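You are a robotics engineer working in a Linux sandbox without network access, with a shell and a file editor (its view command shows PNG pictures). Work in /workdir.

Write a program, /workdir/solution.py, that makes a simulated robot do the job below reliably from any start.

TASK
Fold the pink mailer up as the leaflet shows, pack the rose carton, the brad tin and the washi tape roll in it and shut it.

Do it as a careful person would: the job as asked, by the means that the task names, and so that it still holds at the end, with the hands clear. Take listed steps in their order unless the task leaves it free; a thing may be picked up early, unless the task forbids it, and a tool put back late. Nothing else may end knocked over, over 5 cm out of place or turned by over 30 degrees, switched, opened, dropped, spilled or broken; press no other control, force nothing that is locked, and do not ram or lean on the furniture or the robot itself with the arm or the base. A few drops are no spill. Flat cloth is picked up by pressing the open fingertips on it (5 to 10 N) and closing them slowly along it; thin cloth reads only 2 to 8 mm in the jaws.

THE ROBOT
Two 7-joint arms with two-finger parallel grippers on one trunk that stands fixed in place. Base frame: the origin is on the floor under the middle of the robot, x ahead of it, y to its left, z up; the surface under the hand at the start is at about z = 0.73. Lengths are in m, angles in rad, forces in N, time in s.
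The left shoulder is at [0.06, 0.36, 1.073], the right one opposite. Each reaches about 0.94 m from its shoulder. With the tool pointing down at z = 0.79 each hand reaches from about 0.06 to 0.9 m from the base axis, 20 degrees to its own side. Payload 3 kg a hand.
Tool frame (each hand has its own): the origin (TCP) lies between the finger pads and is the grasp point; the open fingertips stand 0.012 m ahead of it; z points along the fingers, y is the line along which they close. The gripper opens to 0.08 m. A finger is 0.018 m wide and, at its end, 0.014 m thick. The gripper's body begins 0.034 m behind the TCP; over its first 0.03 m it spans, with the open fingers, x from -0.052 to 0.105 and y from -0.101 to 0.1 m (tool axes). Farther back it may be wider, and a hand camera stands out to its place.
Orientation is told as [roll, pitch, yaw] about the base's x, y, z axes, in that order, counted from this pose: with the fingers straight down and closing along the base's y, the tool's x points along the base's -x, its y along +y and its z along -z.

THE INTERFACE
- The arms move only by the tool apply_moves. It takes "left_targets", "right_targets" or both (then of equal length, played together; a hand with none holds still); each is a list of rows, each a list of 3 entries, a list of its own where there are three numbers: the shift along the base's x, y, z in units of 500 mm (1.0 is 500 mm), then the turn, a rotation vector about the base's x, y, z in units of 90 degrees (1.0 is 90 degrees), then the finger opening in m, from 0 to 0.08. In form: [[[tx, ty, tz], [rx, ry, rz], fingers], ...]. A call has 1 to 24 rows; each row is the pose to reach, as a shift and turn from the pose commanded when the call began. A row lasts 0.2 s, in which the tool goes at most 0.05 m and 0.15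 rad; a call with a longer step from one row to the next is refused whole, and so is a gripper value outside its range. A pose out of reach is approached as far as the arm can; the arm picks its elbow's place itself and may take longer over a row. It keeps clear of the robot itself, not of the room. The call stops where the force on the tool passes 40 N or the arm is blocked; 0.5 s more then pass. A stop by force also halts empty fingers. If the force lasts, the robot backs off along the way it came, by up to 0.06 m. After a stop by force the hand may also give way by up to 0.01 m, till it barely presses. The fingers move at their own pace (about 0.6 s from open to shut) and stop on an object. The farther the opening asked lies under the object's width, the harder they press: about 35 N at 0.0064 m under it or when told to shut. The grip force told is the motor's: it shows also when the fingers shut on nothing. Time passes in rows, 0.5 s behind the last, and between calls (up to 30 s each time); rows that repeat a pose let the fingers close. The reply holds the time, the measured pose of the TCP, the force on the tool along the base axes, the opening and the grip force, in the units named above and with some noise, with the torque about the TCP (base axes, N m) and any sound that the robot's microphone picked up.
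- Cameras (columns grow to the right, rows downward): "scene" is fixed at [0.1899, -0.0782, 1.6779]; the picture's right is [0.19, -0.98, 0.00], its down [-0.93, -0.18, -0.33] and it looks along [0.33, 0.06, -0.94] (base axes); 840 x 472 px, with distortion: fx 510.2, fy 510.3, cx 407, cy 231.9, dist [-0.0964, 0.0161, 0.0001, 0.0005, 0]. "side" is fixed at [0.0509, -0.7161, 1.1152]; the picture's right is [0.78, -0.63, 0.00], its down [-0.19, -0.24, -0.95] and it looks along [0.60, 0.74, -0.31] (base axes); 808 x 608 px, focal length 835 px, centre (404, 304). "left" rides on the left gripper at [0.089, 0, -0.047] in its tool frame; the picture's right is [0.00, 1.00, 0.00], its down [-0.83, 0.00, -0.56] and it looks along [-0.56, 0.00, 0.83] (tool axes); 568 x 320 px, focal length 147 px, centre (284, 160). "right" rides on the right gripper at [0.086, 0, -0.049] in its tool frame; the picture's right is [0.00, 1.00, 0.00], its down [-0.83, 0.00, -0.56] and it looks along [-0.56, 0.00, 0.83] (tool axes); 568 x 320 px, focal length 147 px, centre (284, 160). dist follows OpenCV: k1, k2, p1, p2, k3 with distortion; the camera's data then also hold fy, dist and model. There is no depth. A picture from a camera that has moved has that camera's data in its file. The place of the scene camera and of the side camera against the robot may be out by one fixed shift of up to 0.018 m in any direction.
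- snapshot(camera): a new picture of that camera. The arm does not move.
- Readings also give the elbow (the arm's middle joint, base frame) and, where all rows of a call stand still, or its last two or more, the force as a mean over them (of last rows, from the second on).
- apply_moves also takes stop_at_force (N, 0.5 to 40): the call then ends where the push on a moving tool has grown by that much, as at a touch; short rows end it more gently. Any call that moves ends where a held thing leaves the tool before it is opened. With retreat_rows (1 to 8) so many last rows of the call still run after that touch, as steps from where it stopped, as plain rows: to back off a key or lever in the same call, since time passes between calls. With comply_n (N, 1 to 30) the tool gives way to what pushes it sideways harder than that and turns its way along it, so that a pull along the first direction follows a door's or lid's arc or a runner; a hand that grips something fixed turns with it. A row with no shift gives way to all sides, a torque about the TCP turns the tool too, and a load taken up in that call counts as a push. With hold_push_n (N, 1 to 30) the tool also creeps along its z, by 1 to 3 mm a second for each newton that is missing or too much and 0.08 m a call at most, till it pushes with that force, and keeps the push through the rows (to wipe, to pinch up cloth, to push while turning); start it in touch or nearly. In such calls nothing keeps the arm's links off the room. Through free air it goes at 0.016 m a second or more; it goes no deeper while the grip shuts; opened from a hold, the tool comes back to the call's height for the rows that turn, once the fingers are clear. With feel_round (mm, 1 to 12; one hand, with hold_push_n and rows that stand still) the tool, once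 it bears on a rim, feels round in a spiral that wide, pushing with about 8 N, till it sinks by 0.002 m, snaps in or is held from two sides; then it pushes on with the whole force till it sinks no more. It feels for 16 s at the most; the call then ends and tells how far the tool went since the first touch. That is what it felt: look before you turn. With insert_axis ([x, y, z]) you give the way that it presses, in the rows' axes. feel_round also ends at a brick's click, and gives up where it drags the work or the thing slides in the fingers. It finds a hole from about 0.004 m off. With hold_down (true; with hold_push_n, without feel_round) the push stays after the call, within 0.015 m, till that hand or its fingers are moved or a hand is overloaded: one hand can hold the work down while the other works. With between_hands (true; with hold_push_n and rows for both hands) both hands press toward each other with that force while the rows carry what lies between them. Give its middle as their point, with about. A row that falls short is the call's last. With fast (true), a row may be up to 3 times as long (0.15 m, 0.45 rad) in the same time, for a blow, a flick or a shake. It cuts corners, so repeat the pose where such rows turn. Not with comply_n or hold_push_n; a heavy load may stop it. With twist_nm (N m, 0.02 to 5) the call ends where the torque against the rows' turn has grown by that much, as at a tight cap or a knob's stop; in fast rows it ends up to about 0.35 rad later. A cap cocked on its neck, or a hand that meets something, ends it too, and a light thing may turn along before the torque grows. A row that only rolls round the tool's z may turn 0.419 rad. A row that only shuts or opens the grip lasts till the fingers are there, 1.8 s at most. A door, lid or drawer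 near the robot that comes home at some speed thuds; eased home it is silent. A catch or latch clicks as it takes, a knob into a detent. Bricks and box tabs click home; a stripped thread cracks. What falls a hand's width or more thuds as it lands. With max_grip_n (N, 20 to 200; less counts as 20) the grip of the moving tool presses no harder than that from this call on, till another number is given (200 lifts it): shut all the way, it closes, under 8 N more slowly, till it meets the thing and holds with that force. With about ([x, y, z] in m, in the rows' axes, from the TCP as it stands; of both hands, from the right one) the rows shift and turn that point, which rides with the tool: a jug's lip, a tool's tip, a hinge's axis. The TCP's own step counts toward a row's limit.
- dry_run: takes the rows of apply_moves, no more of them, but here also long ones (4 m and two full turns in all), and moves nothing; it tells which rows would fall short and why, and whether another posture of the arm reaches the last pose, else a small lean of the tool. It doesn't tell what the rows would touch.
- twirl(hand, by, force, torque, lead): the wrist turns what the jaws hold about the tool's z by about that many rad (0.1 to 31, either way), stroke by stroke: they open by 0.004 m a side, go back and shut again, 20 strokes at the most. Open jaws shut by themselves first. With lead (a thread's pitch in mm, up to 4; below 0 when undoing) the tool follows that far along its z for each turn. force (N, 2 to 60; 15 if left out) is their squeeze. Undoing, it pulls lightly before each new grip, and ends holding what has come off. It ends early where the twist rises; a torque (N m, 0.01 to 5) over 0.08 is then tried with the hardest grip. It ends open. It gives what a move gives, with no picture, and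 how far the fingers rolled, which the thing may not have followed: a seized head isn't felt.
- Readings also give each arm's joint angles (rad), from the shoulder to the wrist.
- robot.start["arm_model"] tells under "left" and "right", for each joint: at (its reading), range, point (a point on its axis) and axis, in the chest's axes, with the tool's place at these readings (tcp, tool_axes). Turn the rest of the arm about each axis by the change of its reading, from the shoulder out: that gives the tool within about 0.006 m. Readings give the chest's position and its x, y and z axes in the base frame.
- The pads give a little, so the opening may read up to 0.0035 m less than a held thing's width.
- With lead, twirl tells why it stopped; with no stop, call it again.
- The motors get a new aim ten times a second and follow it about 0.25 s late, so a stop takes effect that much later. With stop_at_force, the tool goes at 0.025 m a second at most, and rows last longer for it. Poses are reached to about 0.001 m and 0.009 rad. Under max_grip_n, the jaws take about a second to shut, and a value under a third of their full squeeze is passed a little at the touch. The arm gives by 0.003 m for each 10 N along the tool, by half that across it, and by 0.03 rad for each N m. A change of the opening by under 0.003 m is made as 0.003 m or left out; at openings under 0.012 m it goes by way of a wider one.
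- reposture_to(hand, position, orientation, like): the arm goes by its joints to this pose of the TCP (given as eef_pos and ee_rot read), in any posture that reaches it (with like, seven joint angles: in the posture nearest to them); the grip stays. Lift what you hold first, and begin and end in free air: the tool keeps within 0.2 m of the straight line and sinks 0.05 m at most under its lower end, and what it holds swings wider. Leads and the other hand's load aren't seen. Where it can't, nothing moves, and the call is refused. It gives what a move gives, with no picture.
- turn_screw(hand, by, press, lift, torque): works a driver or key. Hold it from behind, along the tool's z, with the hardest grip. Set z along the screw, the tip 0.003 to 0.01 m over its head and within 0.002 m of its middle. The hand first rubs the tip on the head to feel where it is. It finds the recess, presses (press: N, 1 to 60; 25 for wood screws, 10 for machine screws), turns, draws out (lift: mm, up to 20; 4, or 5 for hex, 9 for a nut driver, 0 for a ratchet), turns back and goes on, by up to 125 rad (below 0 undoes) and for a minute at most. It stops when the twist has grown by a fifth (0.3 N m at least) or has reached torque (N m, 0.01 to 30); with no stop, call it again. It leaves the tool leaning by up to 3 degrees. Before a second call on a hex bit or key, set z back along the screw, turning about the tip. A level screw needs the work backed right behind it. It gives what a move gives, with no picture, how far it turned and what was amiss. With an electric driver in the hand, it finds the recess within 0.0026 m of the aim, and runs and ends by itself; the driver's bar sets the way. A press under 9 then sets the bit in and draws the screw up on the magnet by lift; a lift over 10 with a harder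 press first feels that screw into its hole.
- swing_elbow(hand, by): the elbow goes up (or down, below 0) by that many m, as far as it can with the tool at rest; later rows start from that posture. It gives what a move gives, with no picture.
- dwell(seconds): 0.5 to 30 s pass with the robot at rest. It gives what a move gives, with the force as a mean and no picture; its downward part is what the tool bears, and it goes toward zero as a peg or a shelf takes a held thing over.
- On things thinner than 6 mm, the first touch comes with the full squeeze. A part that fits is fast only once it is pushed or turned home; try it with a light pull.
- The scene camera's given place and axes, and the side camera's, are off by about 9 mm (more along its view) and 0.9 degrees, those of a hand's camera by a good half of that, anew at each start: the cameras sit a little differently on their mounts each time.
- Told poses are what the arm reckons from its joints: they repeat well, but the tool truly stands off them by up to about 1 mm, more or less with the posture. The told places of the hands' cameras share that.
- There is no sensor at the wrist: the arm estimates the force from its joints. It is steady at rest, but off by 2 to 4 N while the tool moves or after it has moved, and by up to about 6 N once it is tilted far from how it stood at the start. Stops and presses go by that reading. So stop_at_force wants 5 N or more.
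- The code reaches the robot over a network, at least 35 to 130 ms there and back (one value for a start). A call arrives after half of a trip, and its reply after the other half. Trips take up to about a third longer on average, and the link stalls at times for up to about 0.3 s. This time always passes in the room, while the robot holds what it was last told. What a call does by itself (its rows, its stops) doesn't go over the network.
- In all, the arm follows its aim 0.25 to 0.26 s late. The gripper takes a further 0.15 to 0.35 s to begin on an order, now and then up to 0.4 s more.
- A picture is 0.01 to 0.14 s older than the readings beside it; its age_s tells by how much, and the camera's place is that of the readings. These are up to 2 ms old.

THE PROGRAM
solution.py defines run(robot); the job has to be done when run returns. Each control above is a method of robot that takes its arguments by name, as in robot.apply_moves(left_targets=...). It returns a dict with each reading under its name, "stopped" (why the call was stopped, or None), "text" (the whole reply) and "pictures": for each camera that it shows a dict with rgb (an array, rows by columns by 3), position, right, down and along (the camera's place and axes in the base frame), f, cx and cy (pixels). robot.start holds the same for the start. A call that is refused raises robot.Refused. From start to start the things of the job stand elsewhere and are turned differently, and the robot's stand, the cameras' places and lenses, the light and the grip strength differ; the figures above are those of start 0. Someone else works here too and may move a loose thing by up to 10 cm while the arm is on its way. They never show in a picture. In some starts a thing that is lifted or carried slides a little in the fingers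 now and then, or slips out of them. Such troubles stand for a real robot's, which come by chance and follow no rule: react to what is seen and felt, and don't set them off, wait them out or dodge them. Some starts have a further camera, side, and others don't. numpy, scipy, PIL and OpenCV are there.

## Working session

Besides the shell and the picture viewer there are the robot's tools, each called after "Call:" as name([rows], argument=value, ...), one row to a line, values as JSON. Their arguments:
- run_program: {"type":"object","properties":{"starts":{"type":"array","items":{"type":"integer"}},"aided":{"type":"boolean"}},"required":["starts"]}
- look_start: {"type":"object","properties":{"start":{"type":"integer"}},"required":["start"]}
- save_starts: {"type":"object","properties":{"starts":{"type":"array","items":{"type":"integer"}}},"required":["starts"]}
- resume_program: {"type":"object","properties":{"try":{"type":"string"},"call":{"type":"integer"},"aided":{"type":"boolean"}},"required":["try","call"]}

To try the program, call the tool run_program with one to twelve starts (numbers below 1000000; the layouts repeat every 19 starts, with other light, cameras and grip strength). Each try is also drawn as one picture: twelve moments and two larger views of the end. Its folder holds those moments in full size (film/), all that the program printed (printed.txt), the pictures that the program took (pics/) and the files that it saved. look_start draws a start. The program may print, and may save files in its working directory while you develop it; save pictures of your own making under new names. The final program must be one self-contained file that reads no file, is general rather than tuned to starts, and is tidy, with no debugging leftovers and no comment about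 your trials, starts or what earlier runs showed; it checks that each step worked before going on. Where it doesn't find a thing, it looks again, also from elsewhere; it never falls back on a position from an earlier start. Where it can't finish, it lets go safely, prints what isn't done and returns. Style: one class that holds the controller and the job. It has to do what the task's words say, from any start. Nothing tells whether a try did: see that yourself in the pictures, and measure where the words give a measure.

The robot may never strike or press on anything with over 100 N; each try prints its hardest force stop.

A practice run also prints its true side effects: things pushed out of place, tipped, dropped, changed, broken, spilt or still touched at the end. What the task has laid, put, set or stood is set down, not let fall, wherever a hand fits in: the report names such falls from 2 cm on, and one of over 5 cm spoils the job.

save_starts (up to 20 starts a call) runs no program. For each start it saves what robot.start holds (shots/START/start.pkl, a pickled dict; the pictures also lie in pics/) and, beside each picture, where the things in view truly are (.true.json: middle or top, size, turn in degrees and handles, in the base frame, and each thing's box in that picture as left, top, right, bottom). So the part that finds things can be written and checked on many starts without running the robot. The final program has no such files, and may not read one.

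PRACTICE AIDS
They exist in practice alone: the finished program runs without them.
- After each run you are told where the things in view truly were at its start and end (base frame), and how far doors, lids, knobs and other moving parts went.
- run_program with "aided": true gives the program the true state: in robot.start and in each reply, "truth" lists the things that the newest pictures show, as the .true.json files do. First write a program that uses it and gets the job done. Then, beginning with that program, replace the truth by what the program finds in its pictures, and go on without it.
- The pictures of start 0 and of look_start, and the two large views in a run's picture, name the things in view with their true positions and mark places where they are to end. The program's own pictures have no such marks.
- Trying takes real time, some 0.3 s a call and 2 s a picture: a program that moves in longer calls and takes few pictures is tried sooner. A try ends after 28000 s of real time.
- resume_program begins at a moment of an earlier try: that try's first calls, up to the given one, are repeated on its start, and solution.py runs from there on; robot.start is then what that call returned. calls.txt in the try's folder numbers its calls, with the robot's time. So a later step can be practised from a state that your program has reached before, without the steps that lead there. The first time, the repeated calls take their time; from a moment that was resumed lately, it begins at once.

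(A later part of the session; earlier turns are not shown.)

View /workdir/v/leaf.png

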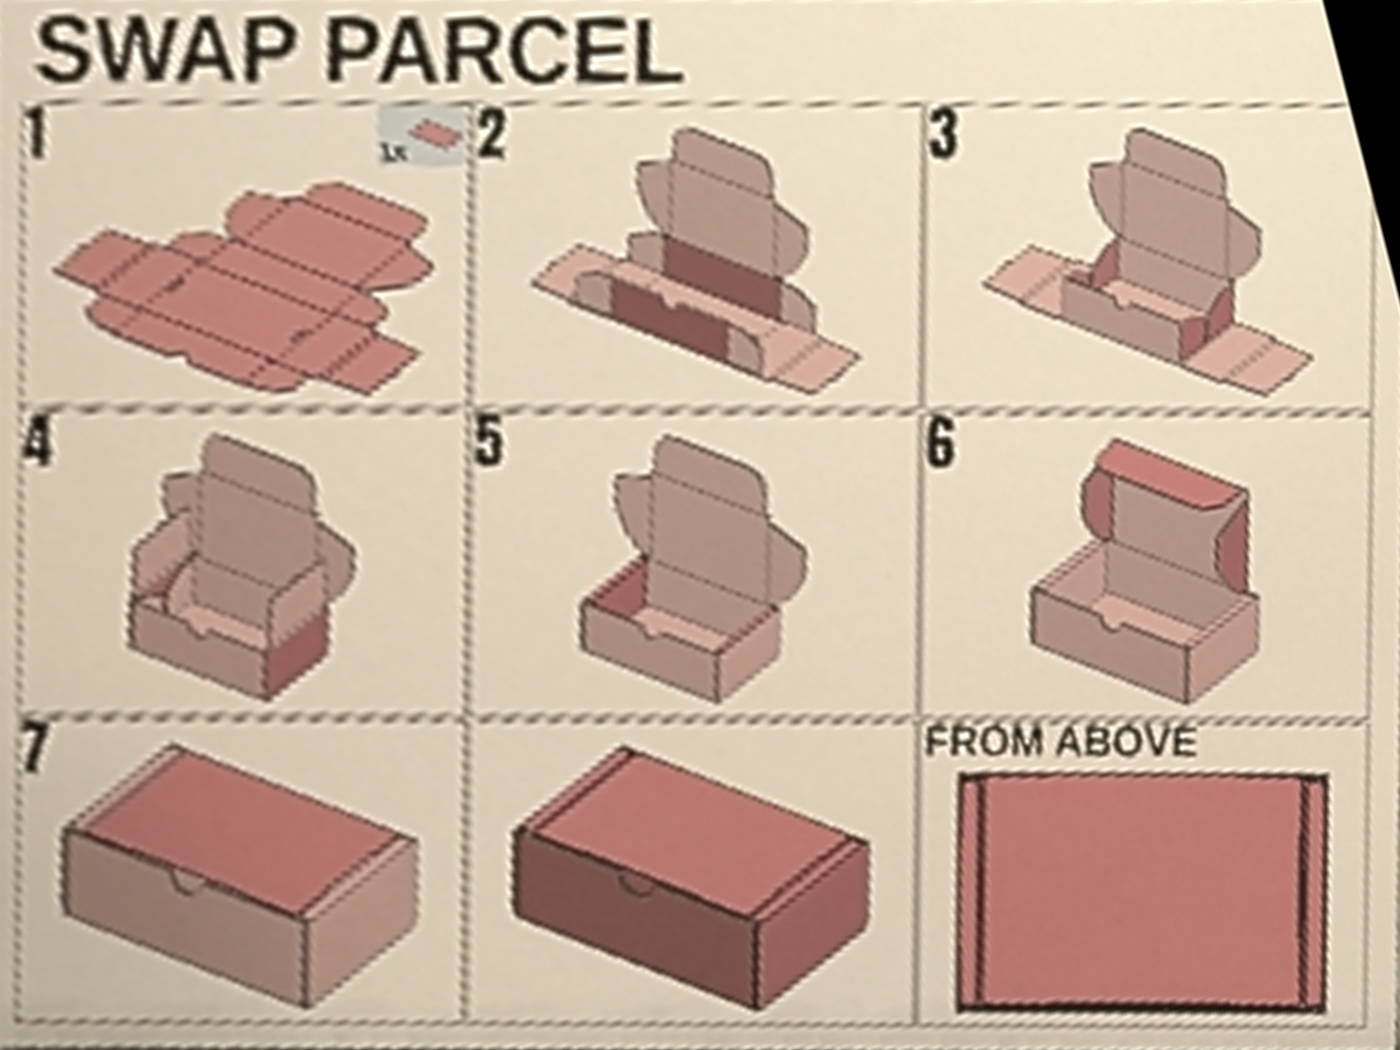

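View /workdir/v/all1.png

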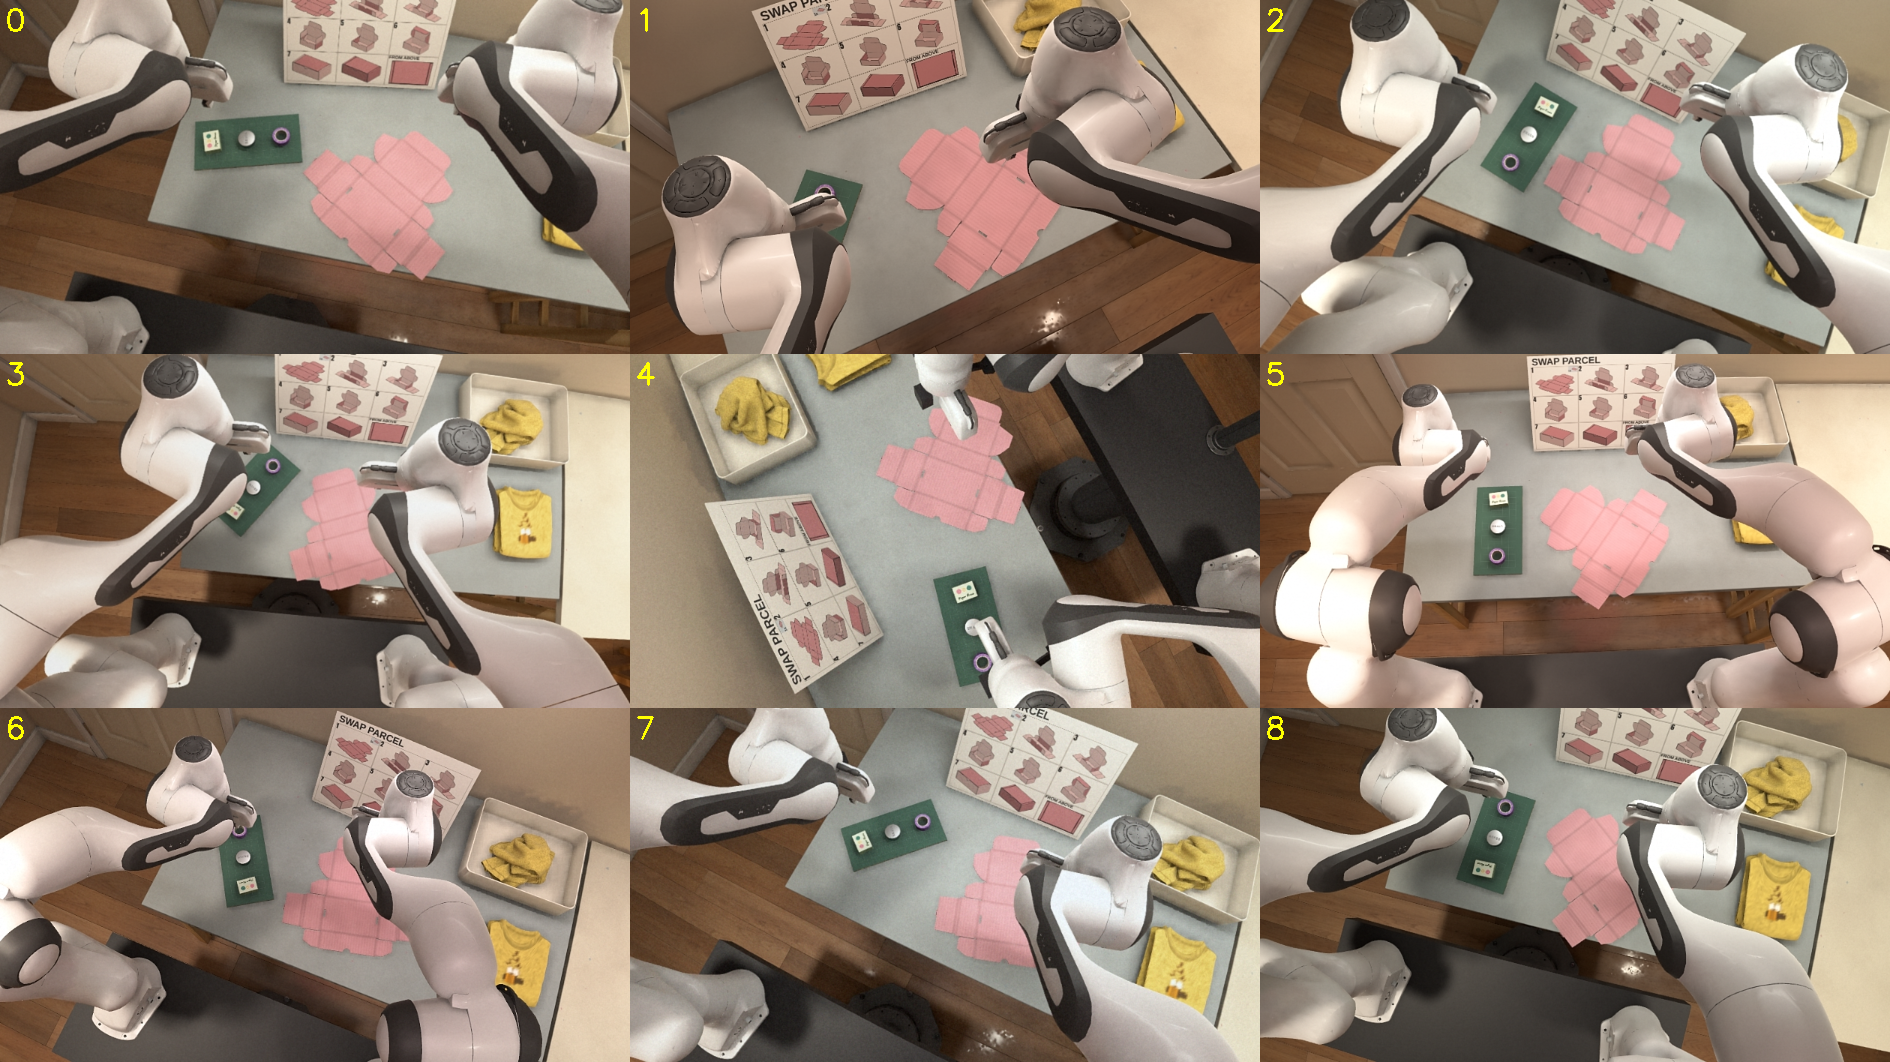

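View /workdir/v/all2.png

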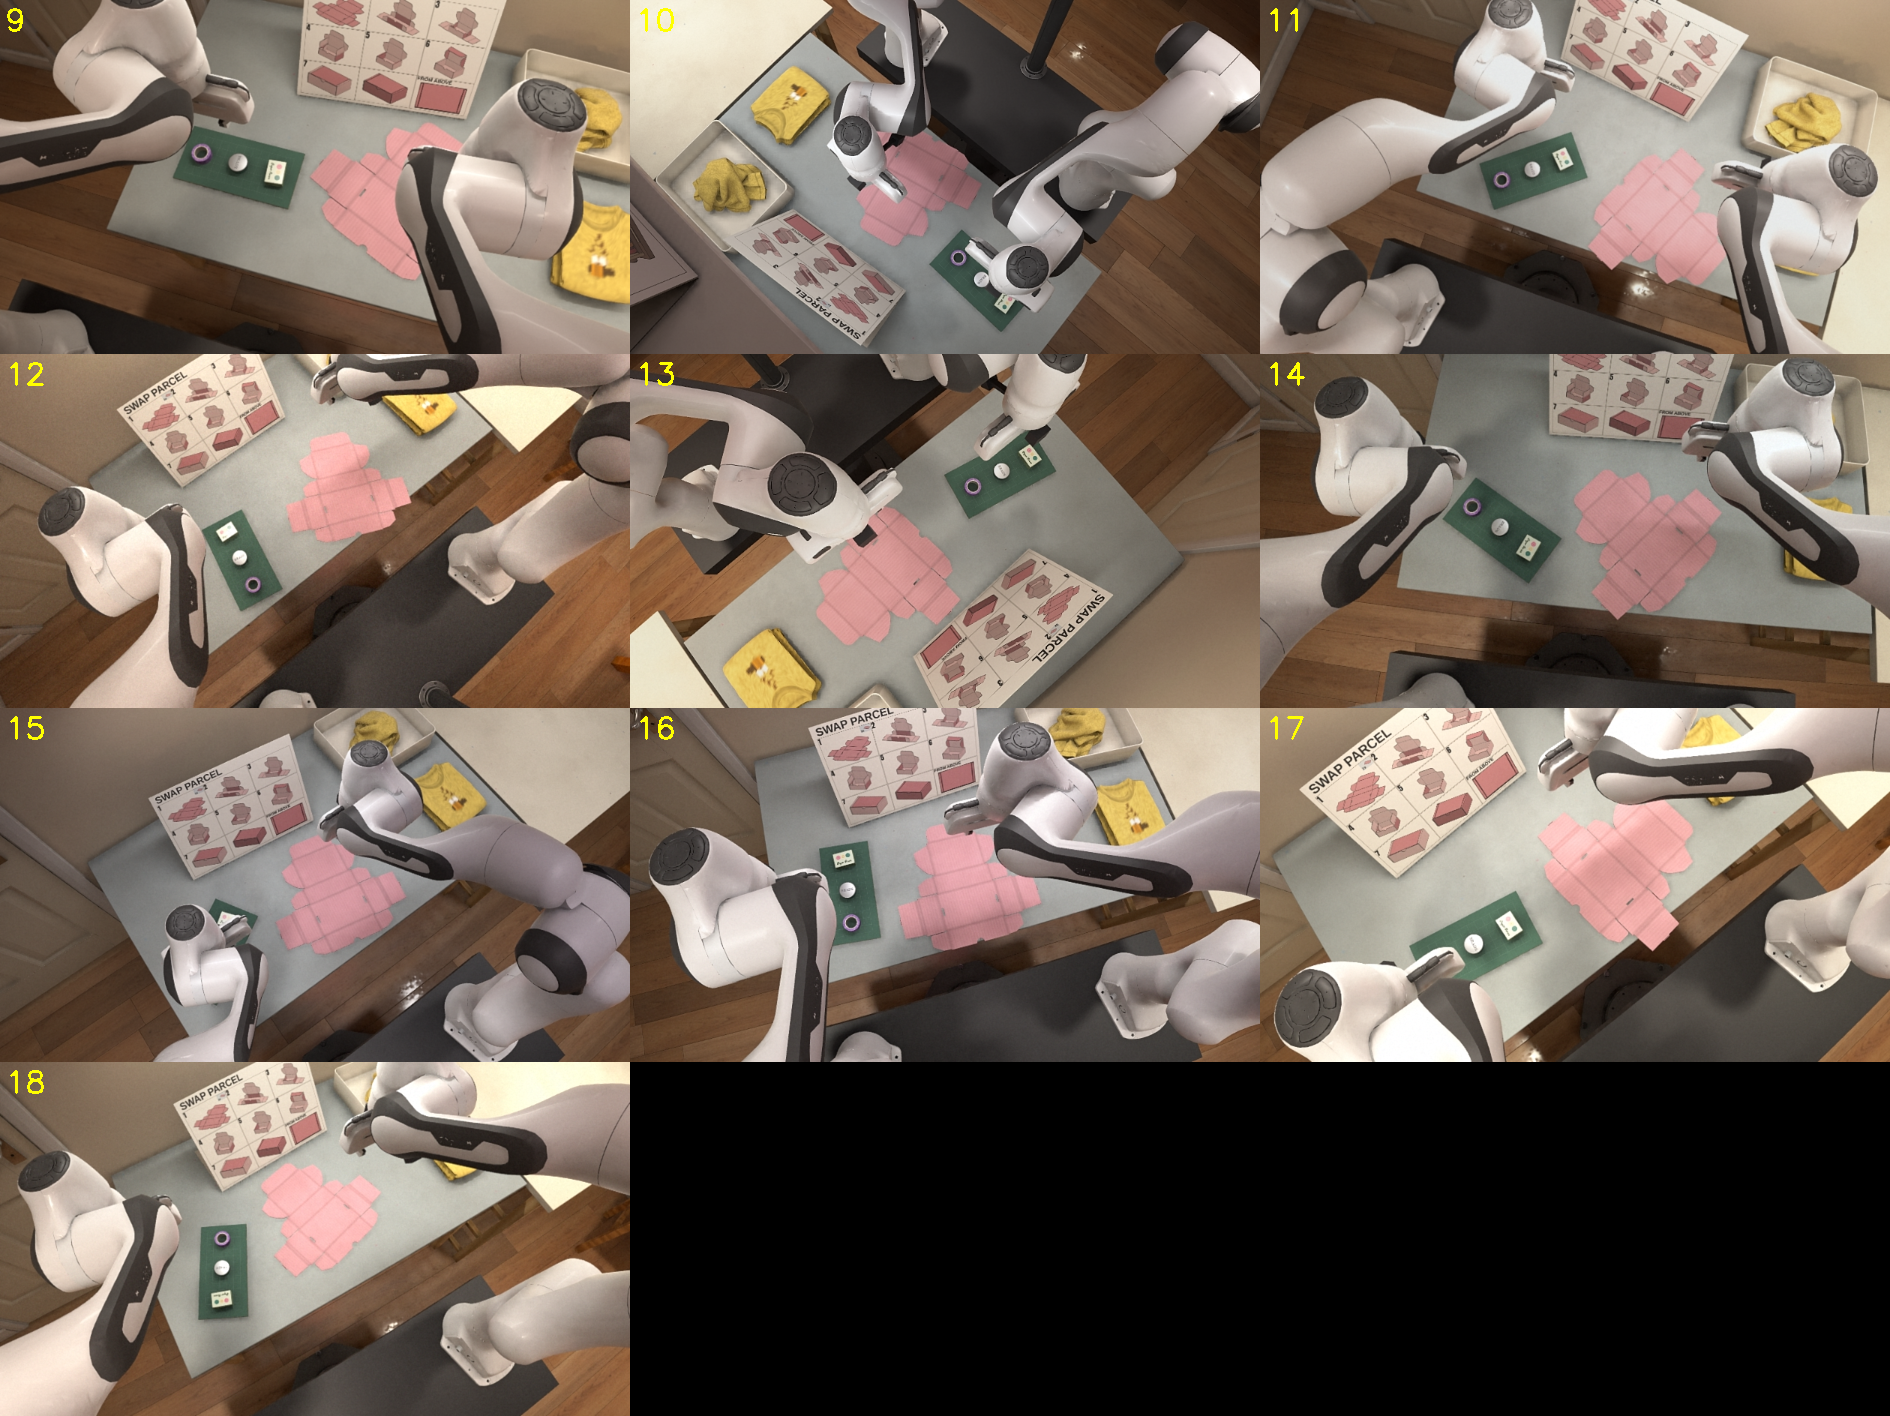

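```bash
cd /workdir; python3 - <<'E'
import cv2, numpy as np, json, glob, collections
acc=collections.defaultdict(list)
for i in range(19):
    T={}
    for f in glob.glob(f'shots/{i}/pics/*.true.json'):
        for t in json.load(open(f))['things']: T[t['name']]=t
    m=T['pink mailer']; c=np.array(m['centre'])
    a=np.array(T['pink mailer tuck flap']['centre'])-c if 'pink mailer tuck flap' in T else None
    y=np.radians(m['yaw']) if a is None else np.arctan2(a[1],a[0])-np.pi/2
    R=np.array([[np.cos(y),-np.sin(y),0],[np.sin(y),np.cos(y),0],[0,0,1]])
    for n,t in T.items():
        if 'pivot' in t:
            acc[n].append(np.r_[(np.array(t['centre'])-c)@R,(np.array(t['pivot'])-c)@R,np.array(t['axis'])@R/1000,t['shut_open'][0]/1000,((np.array(t['handles'][0])-c)@R if 'handles' in t else np.zeros(3))])
np.set_printoptions(precision=1,suppress=True,linewidth=200)
for n,v in acc.items(): print(n.ljust(32),len(v),np.mean(v,0)*1000)
E
python3 - <<'E'
import cv2, numpy as np
ims=[cv2.resize(cv2.imread(f'/workdir/shots/{i}/pics/000_side.png'),(404,304)) for i in range(19)]
for k,i in enumerate(ims): cv2.putText(i,str(k),(5,30),0,1,(0,255,255),2)
ims+=[np.zeros_like(ims[0])]
cv2.imwrite('/workdir/v/all3.png',np.vstack([np.hstack(ims[r*5:r*5+5]) for r in range(0,4)]))
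E
```

```text
pink mailer right lid wing       16 [ 91.  155.    0.   72.  152.6   0.   -0.   -1.    0.   90.  107.9 165.8   0. ]
pink mailer lid                  17 [ -0.1 154.4   0.   -0.1 104.4   0.    1.   -0.    0.   90.    0.    0.    0. ]
pink mailer tuck flap            13 [  0.  226.9   0.   -0.1 204.    0.    1.   -0.    0.   90.    0.  242.2   0. ]
pink mailer back wall            19 [-0.1 78.1  0.  -0.1 51.4  0.   1.  -0.   0.  90.   0.   0.   0. ]
pink mailer right back ear       17 [102.2  76.5   0.   79.9  78.5   0.   -0.   -1.    0.   90.  119.3  72.5   0. ]
pink mailer left lid wing        11 [ -91.   155.2    0.   -72.1  152.8    0.     0.     1.     0.    90.  -108.   165.9    0. ]
pink mailer left back ear        10 [-102.2   76.6    0.   -79.8   78.7    0.     0.     1.     0.    90.  -119.5   72.7    0. ]
pink mailer right outer wall     16 [110.   -0.4   0.   83.1  -0.2   0.   -0.   -1.    0.   90.    0.    0.    0. ]
pink mailer right wall top       16 [139.6  -0.2   0.  136.1  -0.2   0.   -0.   -1.    0.   90.    0.    0.    0. ]
pink mailer right inner wall     13 [168.7  -0.4   0.  142.9  -0.2   0.   -0.   -1.    0.   90.  187.1  -0.3   0. ]
pink mailer front wall           9 [ -0.2 -77.7   0.   -0.2 -51.5   0.   -1.    0.    0.   90.    0.    0.    0. ]
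pink mailer right front ear      9 [101.8 -76.7   0.   79.5 -78.9   0.   -0.   -1.    0.   90.  119.  -73.    0. ]
pink mailer left outer wall      8 [-109.9    0.1    0.   -83.4    0.2    0.     0.     1.     0.    90.     0.     0.     0. ]
pink mailer left front ear       5 [-102.3  -76.3    0.   -80.1  -78.5    0.     0.     1.     0.    90.  -119.5  -72.5    0. ]
pink mailer left wall top        4 [-139.8    0.1    0.  -136.7   -0.2    0.     0.     1.     0.    90.     0.     0.     0. ]
pink mailer left inner wall      4 [-169.1   -0.2    0.  -143.    -0.1    0.     0.     1.     0.    90.  -187.5   -0.2    0. ]
```

View /workdir/v/all3.png

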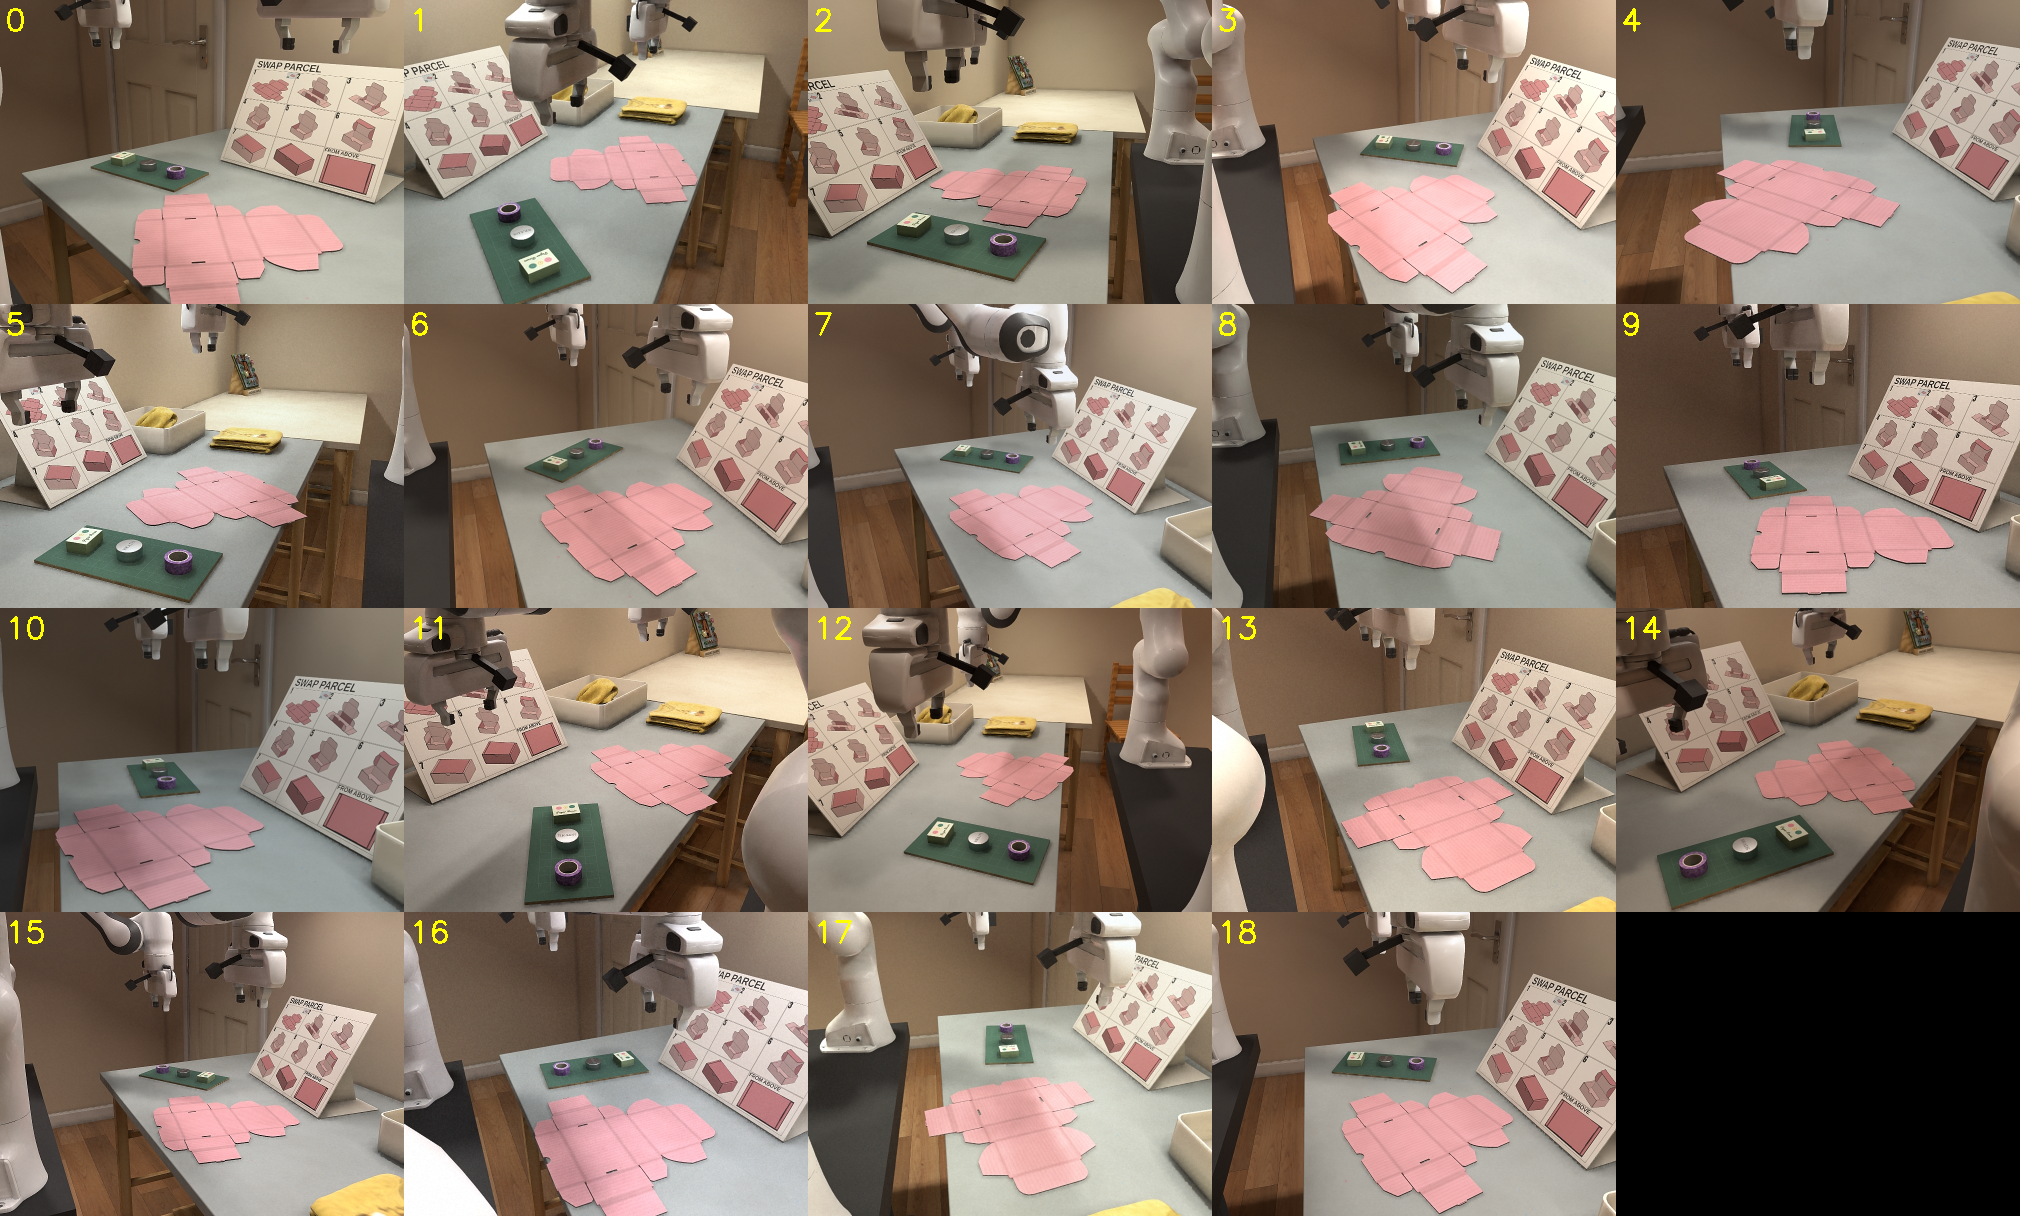

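```bash
cd /workdir; mkdir -p dev
cat > dev/lib.py <<'E'
import numpy as np, cv2, json, pickle, time
from scipy.spatial.transform import Rotation as Rot
np.set_printoptions(precision=4, suppress=True, linewidth=200)
R0 = np.diag([-1., 1., -1.])
def rx(a): return Rot.from_euler('x', a, degrees=True).as_matrix()
def ry(a): return Rot.from_euler('y', a, degrees=True).as_matrix()
def rz(a): return Rot.from_euler('z', a, degrees=True).as_matrix()
def V(*a): return np.array(a, float)
HANDS = ('left', 'right')
class Lib:
    def __init__(s, robot):
        s.r = robot; s.last = robot.start; s.cmd = {}; s.T = {}; s.n = 0
        for h in HANDS:
            p, R = s.pose(h); s.cmd[h] = [p, R, s.last[h + '_opening']]
        s.take(robot.start)
    def take(s, rep):
        if 'left_eef_pos' in rep: s.last = rep
        t = rep.get('truth')
        if t:
            if isinstance(t, dict):
                for v in t.values():
                    if isinstance(v, dict): v = v.get('things', [])
                    if isinstance(v, list):
                        for x in v: s.T[x['name']] = x
            else:
                for x in t: s.T[x['name']] = x
        return rep
    def pose(s, h):
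        return np.array(s.last[h + '_eef_pos'], float), Rot.from_euler('xyz', s.last[h + '_ee_rot']).as_matrix() @ R0
    def force(s, h): return np.array(s.last[h + '_ft_force'])
    def sync(s, h): s.cmd[h][0], s.cmd[h][1] = s.pose(h)
    def snap(s, cam):
        rep = s.take(s.r.snapshot(camera=cam)); return rep['pictures'][cam]
    def path(s, step=0.045, astep=0.14, **kw):
        """left=/right= lists of (p,R,opening) keyframes of equal length"""
        keys = {h: kw.pop(h) for h in HANDS if h in kw}
        cur = {h: list(s.cmd[h]) for h in keys}; rows = {h: [] for h in keys}
        for i in range(len(next(iter(keys.values())))):
            n = 1; tgt = {}
            for h in keys:
                k = keys[h][i]; k = [cur[h][j] if k[j] is None else k[j] for j in range(3)]; tgt[h] = k
                n = max(n, int(np.ceil(np.linalg.norm(k[0] - cur[h][0]) / step)), int(np.ceil(Rot.from_matrix(k[1] @ cur[h][1].T).magnitude() / astep)))
            for h in keys:
                k = tgt[h]; w = Rot.from_matrix(k[1] @ cur[h][1].T).as_rotvec()
                for j in range(1, n + 1):
                    rows[h].append([cur[h][0] + (k[0] - cur[h][0]) * j / n, Rot.from_rotvec(w * j / n).as_matrix() @ cur[h][1], k[2]])
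                cur[h] = k
        N = len(next(iter(rows.values()))); nc = int(np.ceil(N / 24)); a = 0
        for c in range(nc):
            b = int(round(N * (c + 1) / nc)); args = dict(kw)
            for h in keys:
                p0, Q0, _ = s.cmd[h]
                args[h + '_targets'] = [[((p - p0) / .5).tolist(), (Rot.from_matrix(R @ Q0.T).as_rotvec() / (np.pi / 2)).tolist(), float(np.clip(o, 0, .08))] for p, R, o in rows[h][a:b]]
            rep = s.take(s.r.apply_moves(**args)); s.n += 1
            for h in keys: s.cmd[h] = list(rows[h][b - 1])
            a = b
            if rep['stopped']:
                print('   STOP', rep['stopped'])
                for h in keys: s.sync(h)
                break
        return rep
    def go(s, h, p=None, R=None, o=None, **kw): return s.path(**{h: [(p, R, o)]}, **kw)
    def show(s, tag, hs=HANDS):
        for h in hs:
            p, R = s.pose(h); e = (p - s.cmd[h][0]) * 1000
            print('%s t=%.1f %s p=%s err=%s aerr=%.1f F=%s o=%.4f' % (tag, s.last['clock'], h[0], p, np.round(e, 1), np.degrees(Rot.from_matrix(R @ s.cmd[h][1].T).magnitude()), np.round(s.force(h), 1), s.last[h + '_opening']))
    def boxpose(s):
        m = s.T['pink mailer']; s.B = rz(m['yaw']); s.c = V(m['centre'][0], m['centre'][1], 0.73)
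    def P(s, x, y, z): return s.c + s.B @ V(x, y, z) / 1000
    def angles(s, tag=''):
        print(tag, 'ANG', {n[12:].replace('right ', 'R').replace('left ', 'L'): t['now'] for n, t in s.T.items() if 'now' in t}, {k: s.T['pink mailer'][k] for k in ('centre', 'yaw', 'tilt')})
E
cat > dev/e1.py <<'E'
def run(robot):
    s = Lib(robot); print(list(robot.start.keys())); print(str(robot.start.get('truth'))[:300]); s.boxpose()
    print([m for m in dir(robot) if not m.startswith('_')])
    rep = s.go('right', s.P(0, 70, 0) + V(.06, 0, .2), rz(0) @ ry(-25) @ R0 if False else ry(-30) @ R0, 0.08); print(list(rep.keys()), list(rep.get('pictures', {}).keys())); print(rep['text']); s.show('a')
    rep = robot.snapshot(camera='right'); print(list(rep.keys())); print(rep['text'])
    s.go('right', s.P(0, 70, 0) + V(.09, 0, .12), ry(-34) @ R0); s.snap('right'); s.snap('scene')
    s.go('right', V(.40, -.30, .85), R0, 0.0); s.show('b')
    s.go('right', V(.40, -.30, .76)); s.show('c')
    rep = s.go('right', V(.40, -.30, .735), stop_at_force=6, step=.005); print(rep['text']); s.show('d')
    s.snap('side'); s.snap('right')
    s.go('right', s.cmd['right'][0] + V(0, 0, .02)); s.show('e')
    s.go('right', V(.40, -.30, .85), R0, 0.04); s.show('b')
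    # near the side camera
    c = robot.start['pictures']['side']
    p = c['position'] + .26 * c['along']
    a = np.degrees(np.arctan2(c['along'][1], c['along'][0]))
    print(p, a)
    s.go('right', V(.35, -.35, 1.0), R0, 0.04); s.show('f')
    s.go('right', p, rz(a if abs(a) < 90 else a - 180 * np.sign(a)) @ R0); s.show('g'); s.snap('side')
    s.go('right', p, rz((a if abs(a) < 90 else a - 180 * np.sign(a)) - 90) @ R0); s.show('g'); s.snap('side')
E
cat dev/lib.py dev/e1.py > solution.py
```

```text
(no output)
```

Call:
run_program(starts=[16], aided=true)

```text
start 16: the program ran to its end; ended at 19 s after 17 calls; force stops 1, the hardest at 49 N; side effects: none; picture: runs/002_start16/film.png
truly, at the start (base frame, m): pink mailer middle [0.371, -0.012, 0.731], turned -91.0 degrees; rose carton middle [0.585, 0.293, 0.746], turned -90.0 degrees; pink mailer inside top [0.375, -0.012, 0.733], turned -91.0 degrees; brad tin middle [0.495, 0.302, 0.746], turned -96.0 degrees; washi tape roll middle [0.406, 0.311, 0.746], turned -96.0 degrees; pink mailer back wall middle [0.449, -0.013, 0.731], turned to -0.0 degrees (shut 90.0, open 0.0); pink mailer lid middle [0.525, -0.014, 0.731], turned to -0.0 degrees (shut 90.0, open 0.0); pink mailer right lid wing middle [0.525, -0.105, 0.731], turned to 0.0 degrees (shut 90.0, open 0.0); pink mailer right back ear middle [0.446, -0.115, 0.731], turned to 0.0 degrees (shut 90.0, open 0.0); pink mailer tuck flap middle [0.598, -0.015, 0.731], turned to -0.0 degrees (shut 90.0, open 0.0); pink mailer right outer wall middle [0.369, -0.122, 0.731], turned to -0.0 degrees (shut 90.0, open 0.0); pink mailer left lid wing middle [0.528, 0.077, 0.731], turned to 0.0 degrees (shut 90.0, open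 0.0); pink mailer left back ear middle [0.449, 0.089, 0.731], turned to 0.0 degrees (shut 90.0, open 0.0); pink mailer right wall top middle [0.369, -0.151, 0.731], turned to -0.0 degrees (shut 90.0, open 0.0); pink mailer right inner wall middle [0.368, -0.18, 0.731], turned to -0.0 degrees (shut 90.0, open 0.0); pink mailer left outer wall middle [0.373, 0.098, 0.731], turned to -0.0 degrees (shut 90.0, open 0.0)
truly, at the end (base frame, m): pink mailer middle [0.371, -0.012, 0.731], turned -91.0 degrees; rose carton middle [0.585, 0.293, 0.746], turned -90.0 degrees; pink mailer inside top [0.375, -0.012, 0.733], turned -91.0 degrees; brad tin middle [0.495, 0.302, 0.746], turned -96.0 degrees; washi tape roll middle [0.406, 0.311, 0.746], turned -96.0 degrees; small project board middle [0.495, 0.302, 0.733], turned -96.0 degrees; pink mailer left inner wall middle [0.374, 0.157, 0.731], turned to -0.0 degrees (shut 90.0, open 0.0); pink mailer left wall top middle [0.373, 0.128, 0.731], turned to -0.0 degrees (shut 90.0, open 0.0); pink mailer right inner wall middle [0.368, -0.18, 0.731], turned to -0.0 degrees (shut 90.0, open 0.0); pink mailer left outer wall middle [0.373, 0.098, 0.731], turned to -0.0 degrees (shut 90.0, open 0.0); pink mailer left back ear middle [0.449, 0.089, 0.731], turned to 0.0 degrees (shut 90.0, open 0.0); pink mailer right wall top middle [0.369, -0.151, 0.731], turned to -0.0 degrees (shut 90.0, open 0.0)
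truly, parts that move: pink mailer back wall turns from 90 (shut) to 0 (open) degrees: -0 at the start, -0 to -0 on the way, -0 at the end; pink mailer lid turns from 90 (shut) to 0 (open) degrees: -0 at the start, -0 to -0 on the way, -0 at the end; pink mailer right lid wing turns from 90 (shut) to 0 (open) degrees: 0 at the start, 0 to 0 on the way, 0 at the end; pink mailer right back ear turns from 90 (shut) to 0 (open) degrees: 0 at the start, 0 to 0 on the way, 0 at the end; pink mailer tuck flap turns from 90 (shut) to 0 (open) degrees: -0 at the start, -0 to -0 on the way, -0 at the end; pink mailer right outer wall turns from 90 (shut) to 0 (open) degrees: -0 at the start, -0 to -0 on the way, -0 at the end; pink mailer left lid wing turns from 90 (shut) to 0 (open) degrees: 0 at the start, 0 to 0 on the way, 0 at the end; pink mailer left back ear turns from 90 (shut) to 0 (open) degrees: 0 at the start, 0 to 0 on the way, 0 at the end
=[-1.1  2.9  1.3] o=0.0000
c t=7.5 l p=[0.4089 0.378  1.068 ] err=[0.  0.3 0. ] aerr=0.0 F=[1.6 0.2 0.6] o=0.0801
c t=7.5 r p=[ 0.4004 -0.2997  0.7604] err=[0.4 0.3 0.4] aerr=0.2 F=[-0.5  0.5  2.3] o=0.0000
   STOP stopped in row 6 (right hand): the force on the tool passed its limit at 49 N (the readings are from after the stop); the commanded pose is now the measured one
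clock: 9.2
left_eef_pos: [0.4089, 0.3778, 1.0679]
left_ee_rot: [0.0, 0.002, 0.002]
left_ft_force: [1.7, 0.4, 0.9]
left_ft_torque: [-0.02, 0.23, -0.02]
left_opening: 0.0801
left_grasp_force: 0.2
left_joint angles: [-0.056, -0.625, 0.005, 2.67, 0.003, 1.096, -0.052]
left_elbow: [-0.057, 0.3528, 1.3781]
right_eef_pos: [0.3986, -0.3001, 0.7423]
right_ee_rot: [0.002, 0.0, -0.002]
right_ft_force: [1.9, 0.0, 1.6]
right_ft_torque: [-0.02, 0.13, 0.0]
right_opening: 0.0098
right_grasp_force: 0.1
right_joint angles: [0.157, 0.375, -0.012, 2.815, -0.12, -0.049, 0.269]
right_elbow: [0.2501, -0.331, 1.3369]
right joints allow a turn about the tool's z of: [2.793, -4.887]
chest position: [0.0001, 0.0, 1.0731]
chest axes: [[1.0, 0.0, 0.0], [0.0, 1.0, 0.0], [0.0, 0.0, 1.0]]
stops so far: 1, the hardest at 49 N
stopped in row 6 (right hand): the force on the tool passed its limit at 49 N (the readings are from after the stop); the commanded pose is now the measured one
d t=9.2 l p=[0.4089 0.3778 1.0679] err=[ 0.   0.1 -0.1] aerr=0.0 F=[1.7 0.4 0.9] o=0.0801
d t=9.2 r p=[ 0.3986 -0.3001  0.7423] err=[0. 0. 0.] aerr=0.0 F=[1.9 0.  1.6] o=0.0098
e t=10.1 l p=[0.409  0.3778 1.068 ] err=[0.1 0.1 0. ] aerr=0.0 F=[1.8 0.2 0.3] o=0.0801
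e t=10.1 r p=[ 0.3984 -0.3004  0.7625] err=[-0.2 -0.3  0.2] aerr=0.1 F=[ 0.5  0.4 -0.9] o=0.0000
b t=11.3 l p=[0.4088 0.3776 1.068 ] err=[-0.1 -0.1  0. ] aerr=0.1 F=[ 1.   0.2 -0.2] o=0.0801
b t=11.3 r p=[ 0.4001 -0.2995  0.8501] err=[0.1 0.5 0.1] aerr=0.2 F=[-0.2 -1.1 -1. ] o=0.0399
[ 0.2382 -0.3507  1.1125] 65.63268365431402
f t=13.4 l p=[0.4088 0.3778 1.068 ] err=[-0.1  0.1  0. ] aerr=0.0 F=[0.9 0.2 0.6] o=0.0801
f t=13.4 r p=[ 0.3511 -0.3499  0.9996] err=[ 1.1  0.1 -0.4] aerr=0.2 F=[-1.   1.8  0.4] o=0.0399
g t=15.8 l p=[0.409  0.3778 1.0678] err=[ 0.1  0.1 -0.2] aerr=0.0 F=[ 1.8  0.6 -0.7] o=0.0801
g t=15.8 r p=[ 0.2395 -0.3503  1.1124] err=[ 1.3  0.4 -0.1] aerr=0.5 F=[ 0.6  0.1 -0.7] o=0.0399
g t=18.9 l p=[0.4088 0.3777 1.068 ] err=[-0.1  0.   0. ] aerr=0.0 F=[1.1 0.3 0. ] o=0.0801
g t=18.9 r p=[ 0.2394 -0.3499  1.1128] err=[1.2 0.8 0.3] aerr=0.2 F=[-1.3 -2.1  0. ] o=0.0399
```

```bash
cd /workdir; ls runs runs/*/ runs/*/pics; head -c 3000 runs/002_start16/printed.txt; cat runs/002_start16/calls.txt
```

```text
runs:
002_start16

runs/002_start16/:
calls.txt
film
film.png
pics
printed.txt
solution.py

runs/002_start16/pics:
000_left.json
000_left.png
000_right.json
000_right.png
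000_scene.json
000_scene.png
000_side.json
000_side.png
002_right.json
002_right.png
004_right.json
004_right.png
005_scene.json
005_scene.png
010_side.json
010_side.png
011_right.json
011_right.png
017_side.json
017_side.png
019_side.json
019_side.png
['stopped', 'text', 'clock', 'left_eef_pos', 'left_ee_rot', 'left_ft_force', 'left_ft_torque', 'left_opening', 'left_grasp_force', 'left_joint angles', 'left_elbow', 'right_eef_pos', 'right_ee_rot', 'right_ft_force', 'right_ft_torque', 'right_opening', 'right_grasp_force', 'right_joint angles', 'right_elbow', 'chest position', 'chest axes', 'truth', 'pictures', 'arm_model']
[{'name': 'pink mailer', 'centre': [0.371, -0.012, 0.731], 'size': [0.166, 0.103, 0.003], 'yaw': -91.0, 'tilt': 0, 'foot_top_z': [0.73, 0.733]}, {'name': 'rose carton', 'centre': [0.585, 0.293, 0.746], 'size': [0.054, 0.04, 0.021], 'yaw': -90.0, 'tilt': 0, 'foot_top_z': [0.736, 0.757]}, {'name': 'pi
['Refused', 'start']
['stopped', 'text', 'clock', 'left_eef_pos', 'left_ee_rot', 'left_ft_force', 'left_ft_torque', 'left_opening', 'left_grasp_force', 'left_joint angles', 'left_elbow', 'right_eef_pos', 'right_ee_rot', 'right_ft_force', 'right_ft_torque', 'right_opening', 'right_grasp_force', 'right_joint angles', 'right_elbow', "right joints allow a turn about the tool's z of", 'chest position', 'chest axes', 'truth', 'pictures'] []
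clock: 1.5
left_eef_pos: [0.4089, 0.378, 1.0679]
left_ee_rot: [0.0, 0.002, 0.002]
left_ft_force: [0.3, 1.0, -0.4]
left_ft_torque: [-0.13, 0.06, -0.04]
left_opening: 0.0801
left_grasp_force: 0.0
left_joint angles: [-0.056, -0.625, 0.005, 2.67, 0.003, 1.096, -0.052]
left_elbow: [-0.058, 0.3528, 1.3781]
right_eef_pos: [0.5006, -0.0128, 0.9301]
right_ee_rot: [-0.003, -0.524, -0.002]
right_ft_force: [0.6, -1.1, 1.0]
right_ft_torque: [0.0, 0.07, 0.1]
right_opening: 0.0801
right_grasp_force: 0.1
right_joint angles: [0.641, 0.164, 0.017, 2.347, -1.019, 0.374, 1.578]
right_elbow: [0.166, -0.2801, 1.371]
right joints allow a turn about the tool's z of: [0.524, -5.236]
chest position: [0.0001, 0.0002, 1.0731]
chest axes: [[1.0, 0.0, -0.0001], [0.0, 1.0, -0.0001], [0.0001, 0.0001, 1.0]]
a t=1.5 l p=[0.4089 0.378  1.0679] err=[ 0.   0.3 -0.1] aerr=0.0 F=[ 0.3  1.  -0.4] o=0.0801
a t=1.5 r p=[ 0.5006 -0.0128  0.9301] err=[-0.4  0.4  0.1] aerr=0.3 F=[ 0.6 -1.1  1. ] o=0.0801
['stopped', 'text', 'taken', 'truth', 'pictures']
taken
b t=5.7 l p=[0.4088 0.3778 1.068 ] err=[-0.1  0.1  0. ] aerr=0.0 F=[0.4 0.9 0. ] o=0.0801
b t=5.7 r p=[ 0.4007 -0.2993  0.8505] err=[0.7 0.7 0.5] aerr=0.3 F=[-1.1  2.9  1.3] o=0.0000
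c t=7.5 l p=[0.4089 0.378  1.068 ] err=[0.  0.3 0. ] aerr=0.0 F=[1.6 0.2 0.6] o=0.0801
c t=7.5 r p=[ 0.4004 -0.2997  0.7604] err=[0.4 0.3 0.4] aerr=0.2 F=[-0.5  0.5  2.3] o=0.0000
   STOP stopped in row 6 (right hand): the force on the tool passed its limit at 49 N (the readings are from after the stop); the commanded pose is now the measured one
clock: 9.2
left_eef_pos: [0.4089, 0.3778, 1.0679]
left_ee_rot: [0.0, 0.002, 0.002]
left_ft_force: [1.7, 0.4, 0.9]
left_ft_torque: [-0.02, 0.23, -0.02]
left_opening: 0.0801
left_grasp_force: 0.2
left_joint angles: [-0.056, -0.625, 0.005, 2.67, 0.003, 1.096, -0.052]
left_elbow: [-0.057, 0.3528, 1.3781]
right_eef_pos: [0.1 1.5 s apply_moves
2 1.6 s snapshot
3 2.6 s apply_moves
4 2.7 s snapshot
5 2.8 s snapshot
6 5.7 s apply_moves
7 7.5 s apply_moves
8 9.2 s apply_moves
9 9.2 s snapshot
10 9.3 s snapshot
11 10.1 s apply_moves
12 11.3 s apply_moves
13 13.4 s apply_moves
14 15.8 s apply_moves
15 15.9 s snapshot
16 18.9 s apply_moves
17 19.0 s snapshot
```

```bash
cd /workdir; python3 - <<'E'
import cv2, numpy as np
d='runs/002_start16/pics/'
a=cv2.imread(d+'017_side.png');b=cv2.imread(d+'019_side.png')
c=cv2.resize(cv2.imread(d+'004_right.png'),(808,455),interpolation=cv2.INTER_CUBIC);e=cv2.imread(d+'010_side.png')[100:555]
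cv2.imwrite('v/a.png',np.vstack([np.hstack([a,b]),np.hstack([c,e])]))
E
cat runs/002_start16/pics/017_side.json runs/002_start16/pics/011_right.json
```

```text
{"position": [0.1426, -0.5617, 1.2306], "right": [0.9109, -0.4126, 0.0], "down": [-0.1874, -0.4137, -0.8909], "along": [0.3676, 0.8116, -0.4542], "f": 739.3, "cx": 404.0, "cy": 304.0, "age_s": 0.107}{"position": [0.313, -0.3011, 0.7914], "right": [0.002, 1.0, 0.0001], "down": [0.8272, -0.0017, 0.5619], "along": [0.5619, -0.0011, -0.8273], "f": 146.8, "cx": 284.0, "cy": 160.0, "age_s": 0.042}
```

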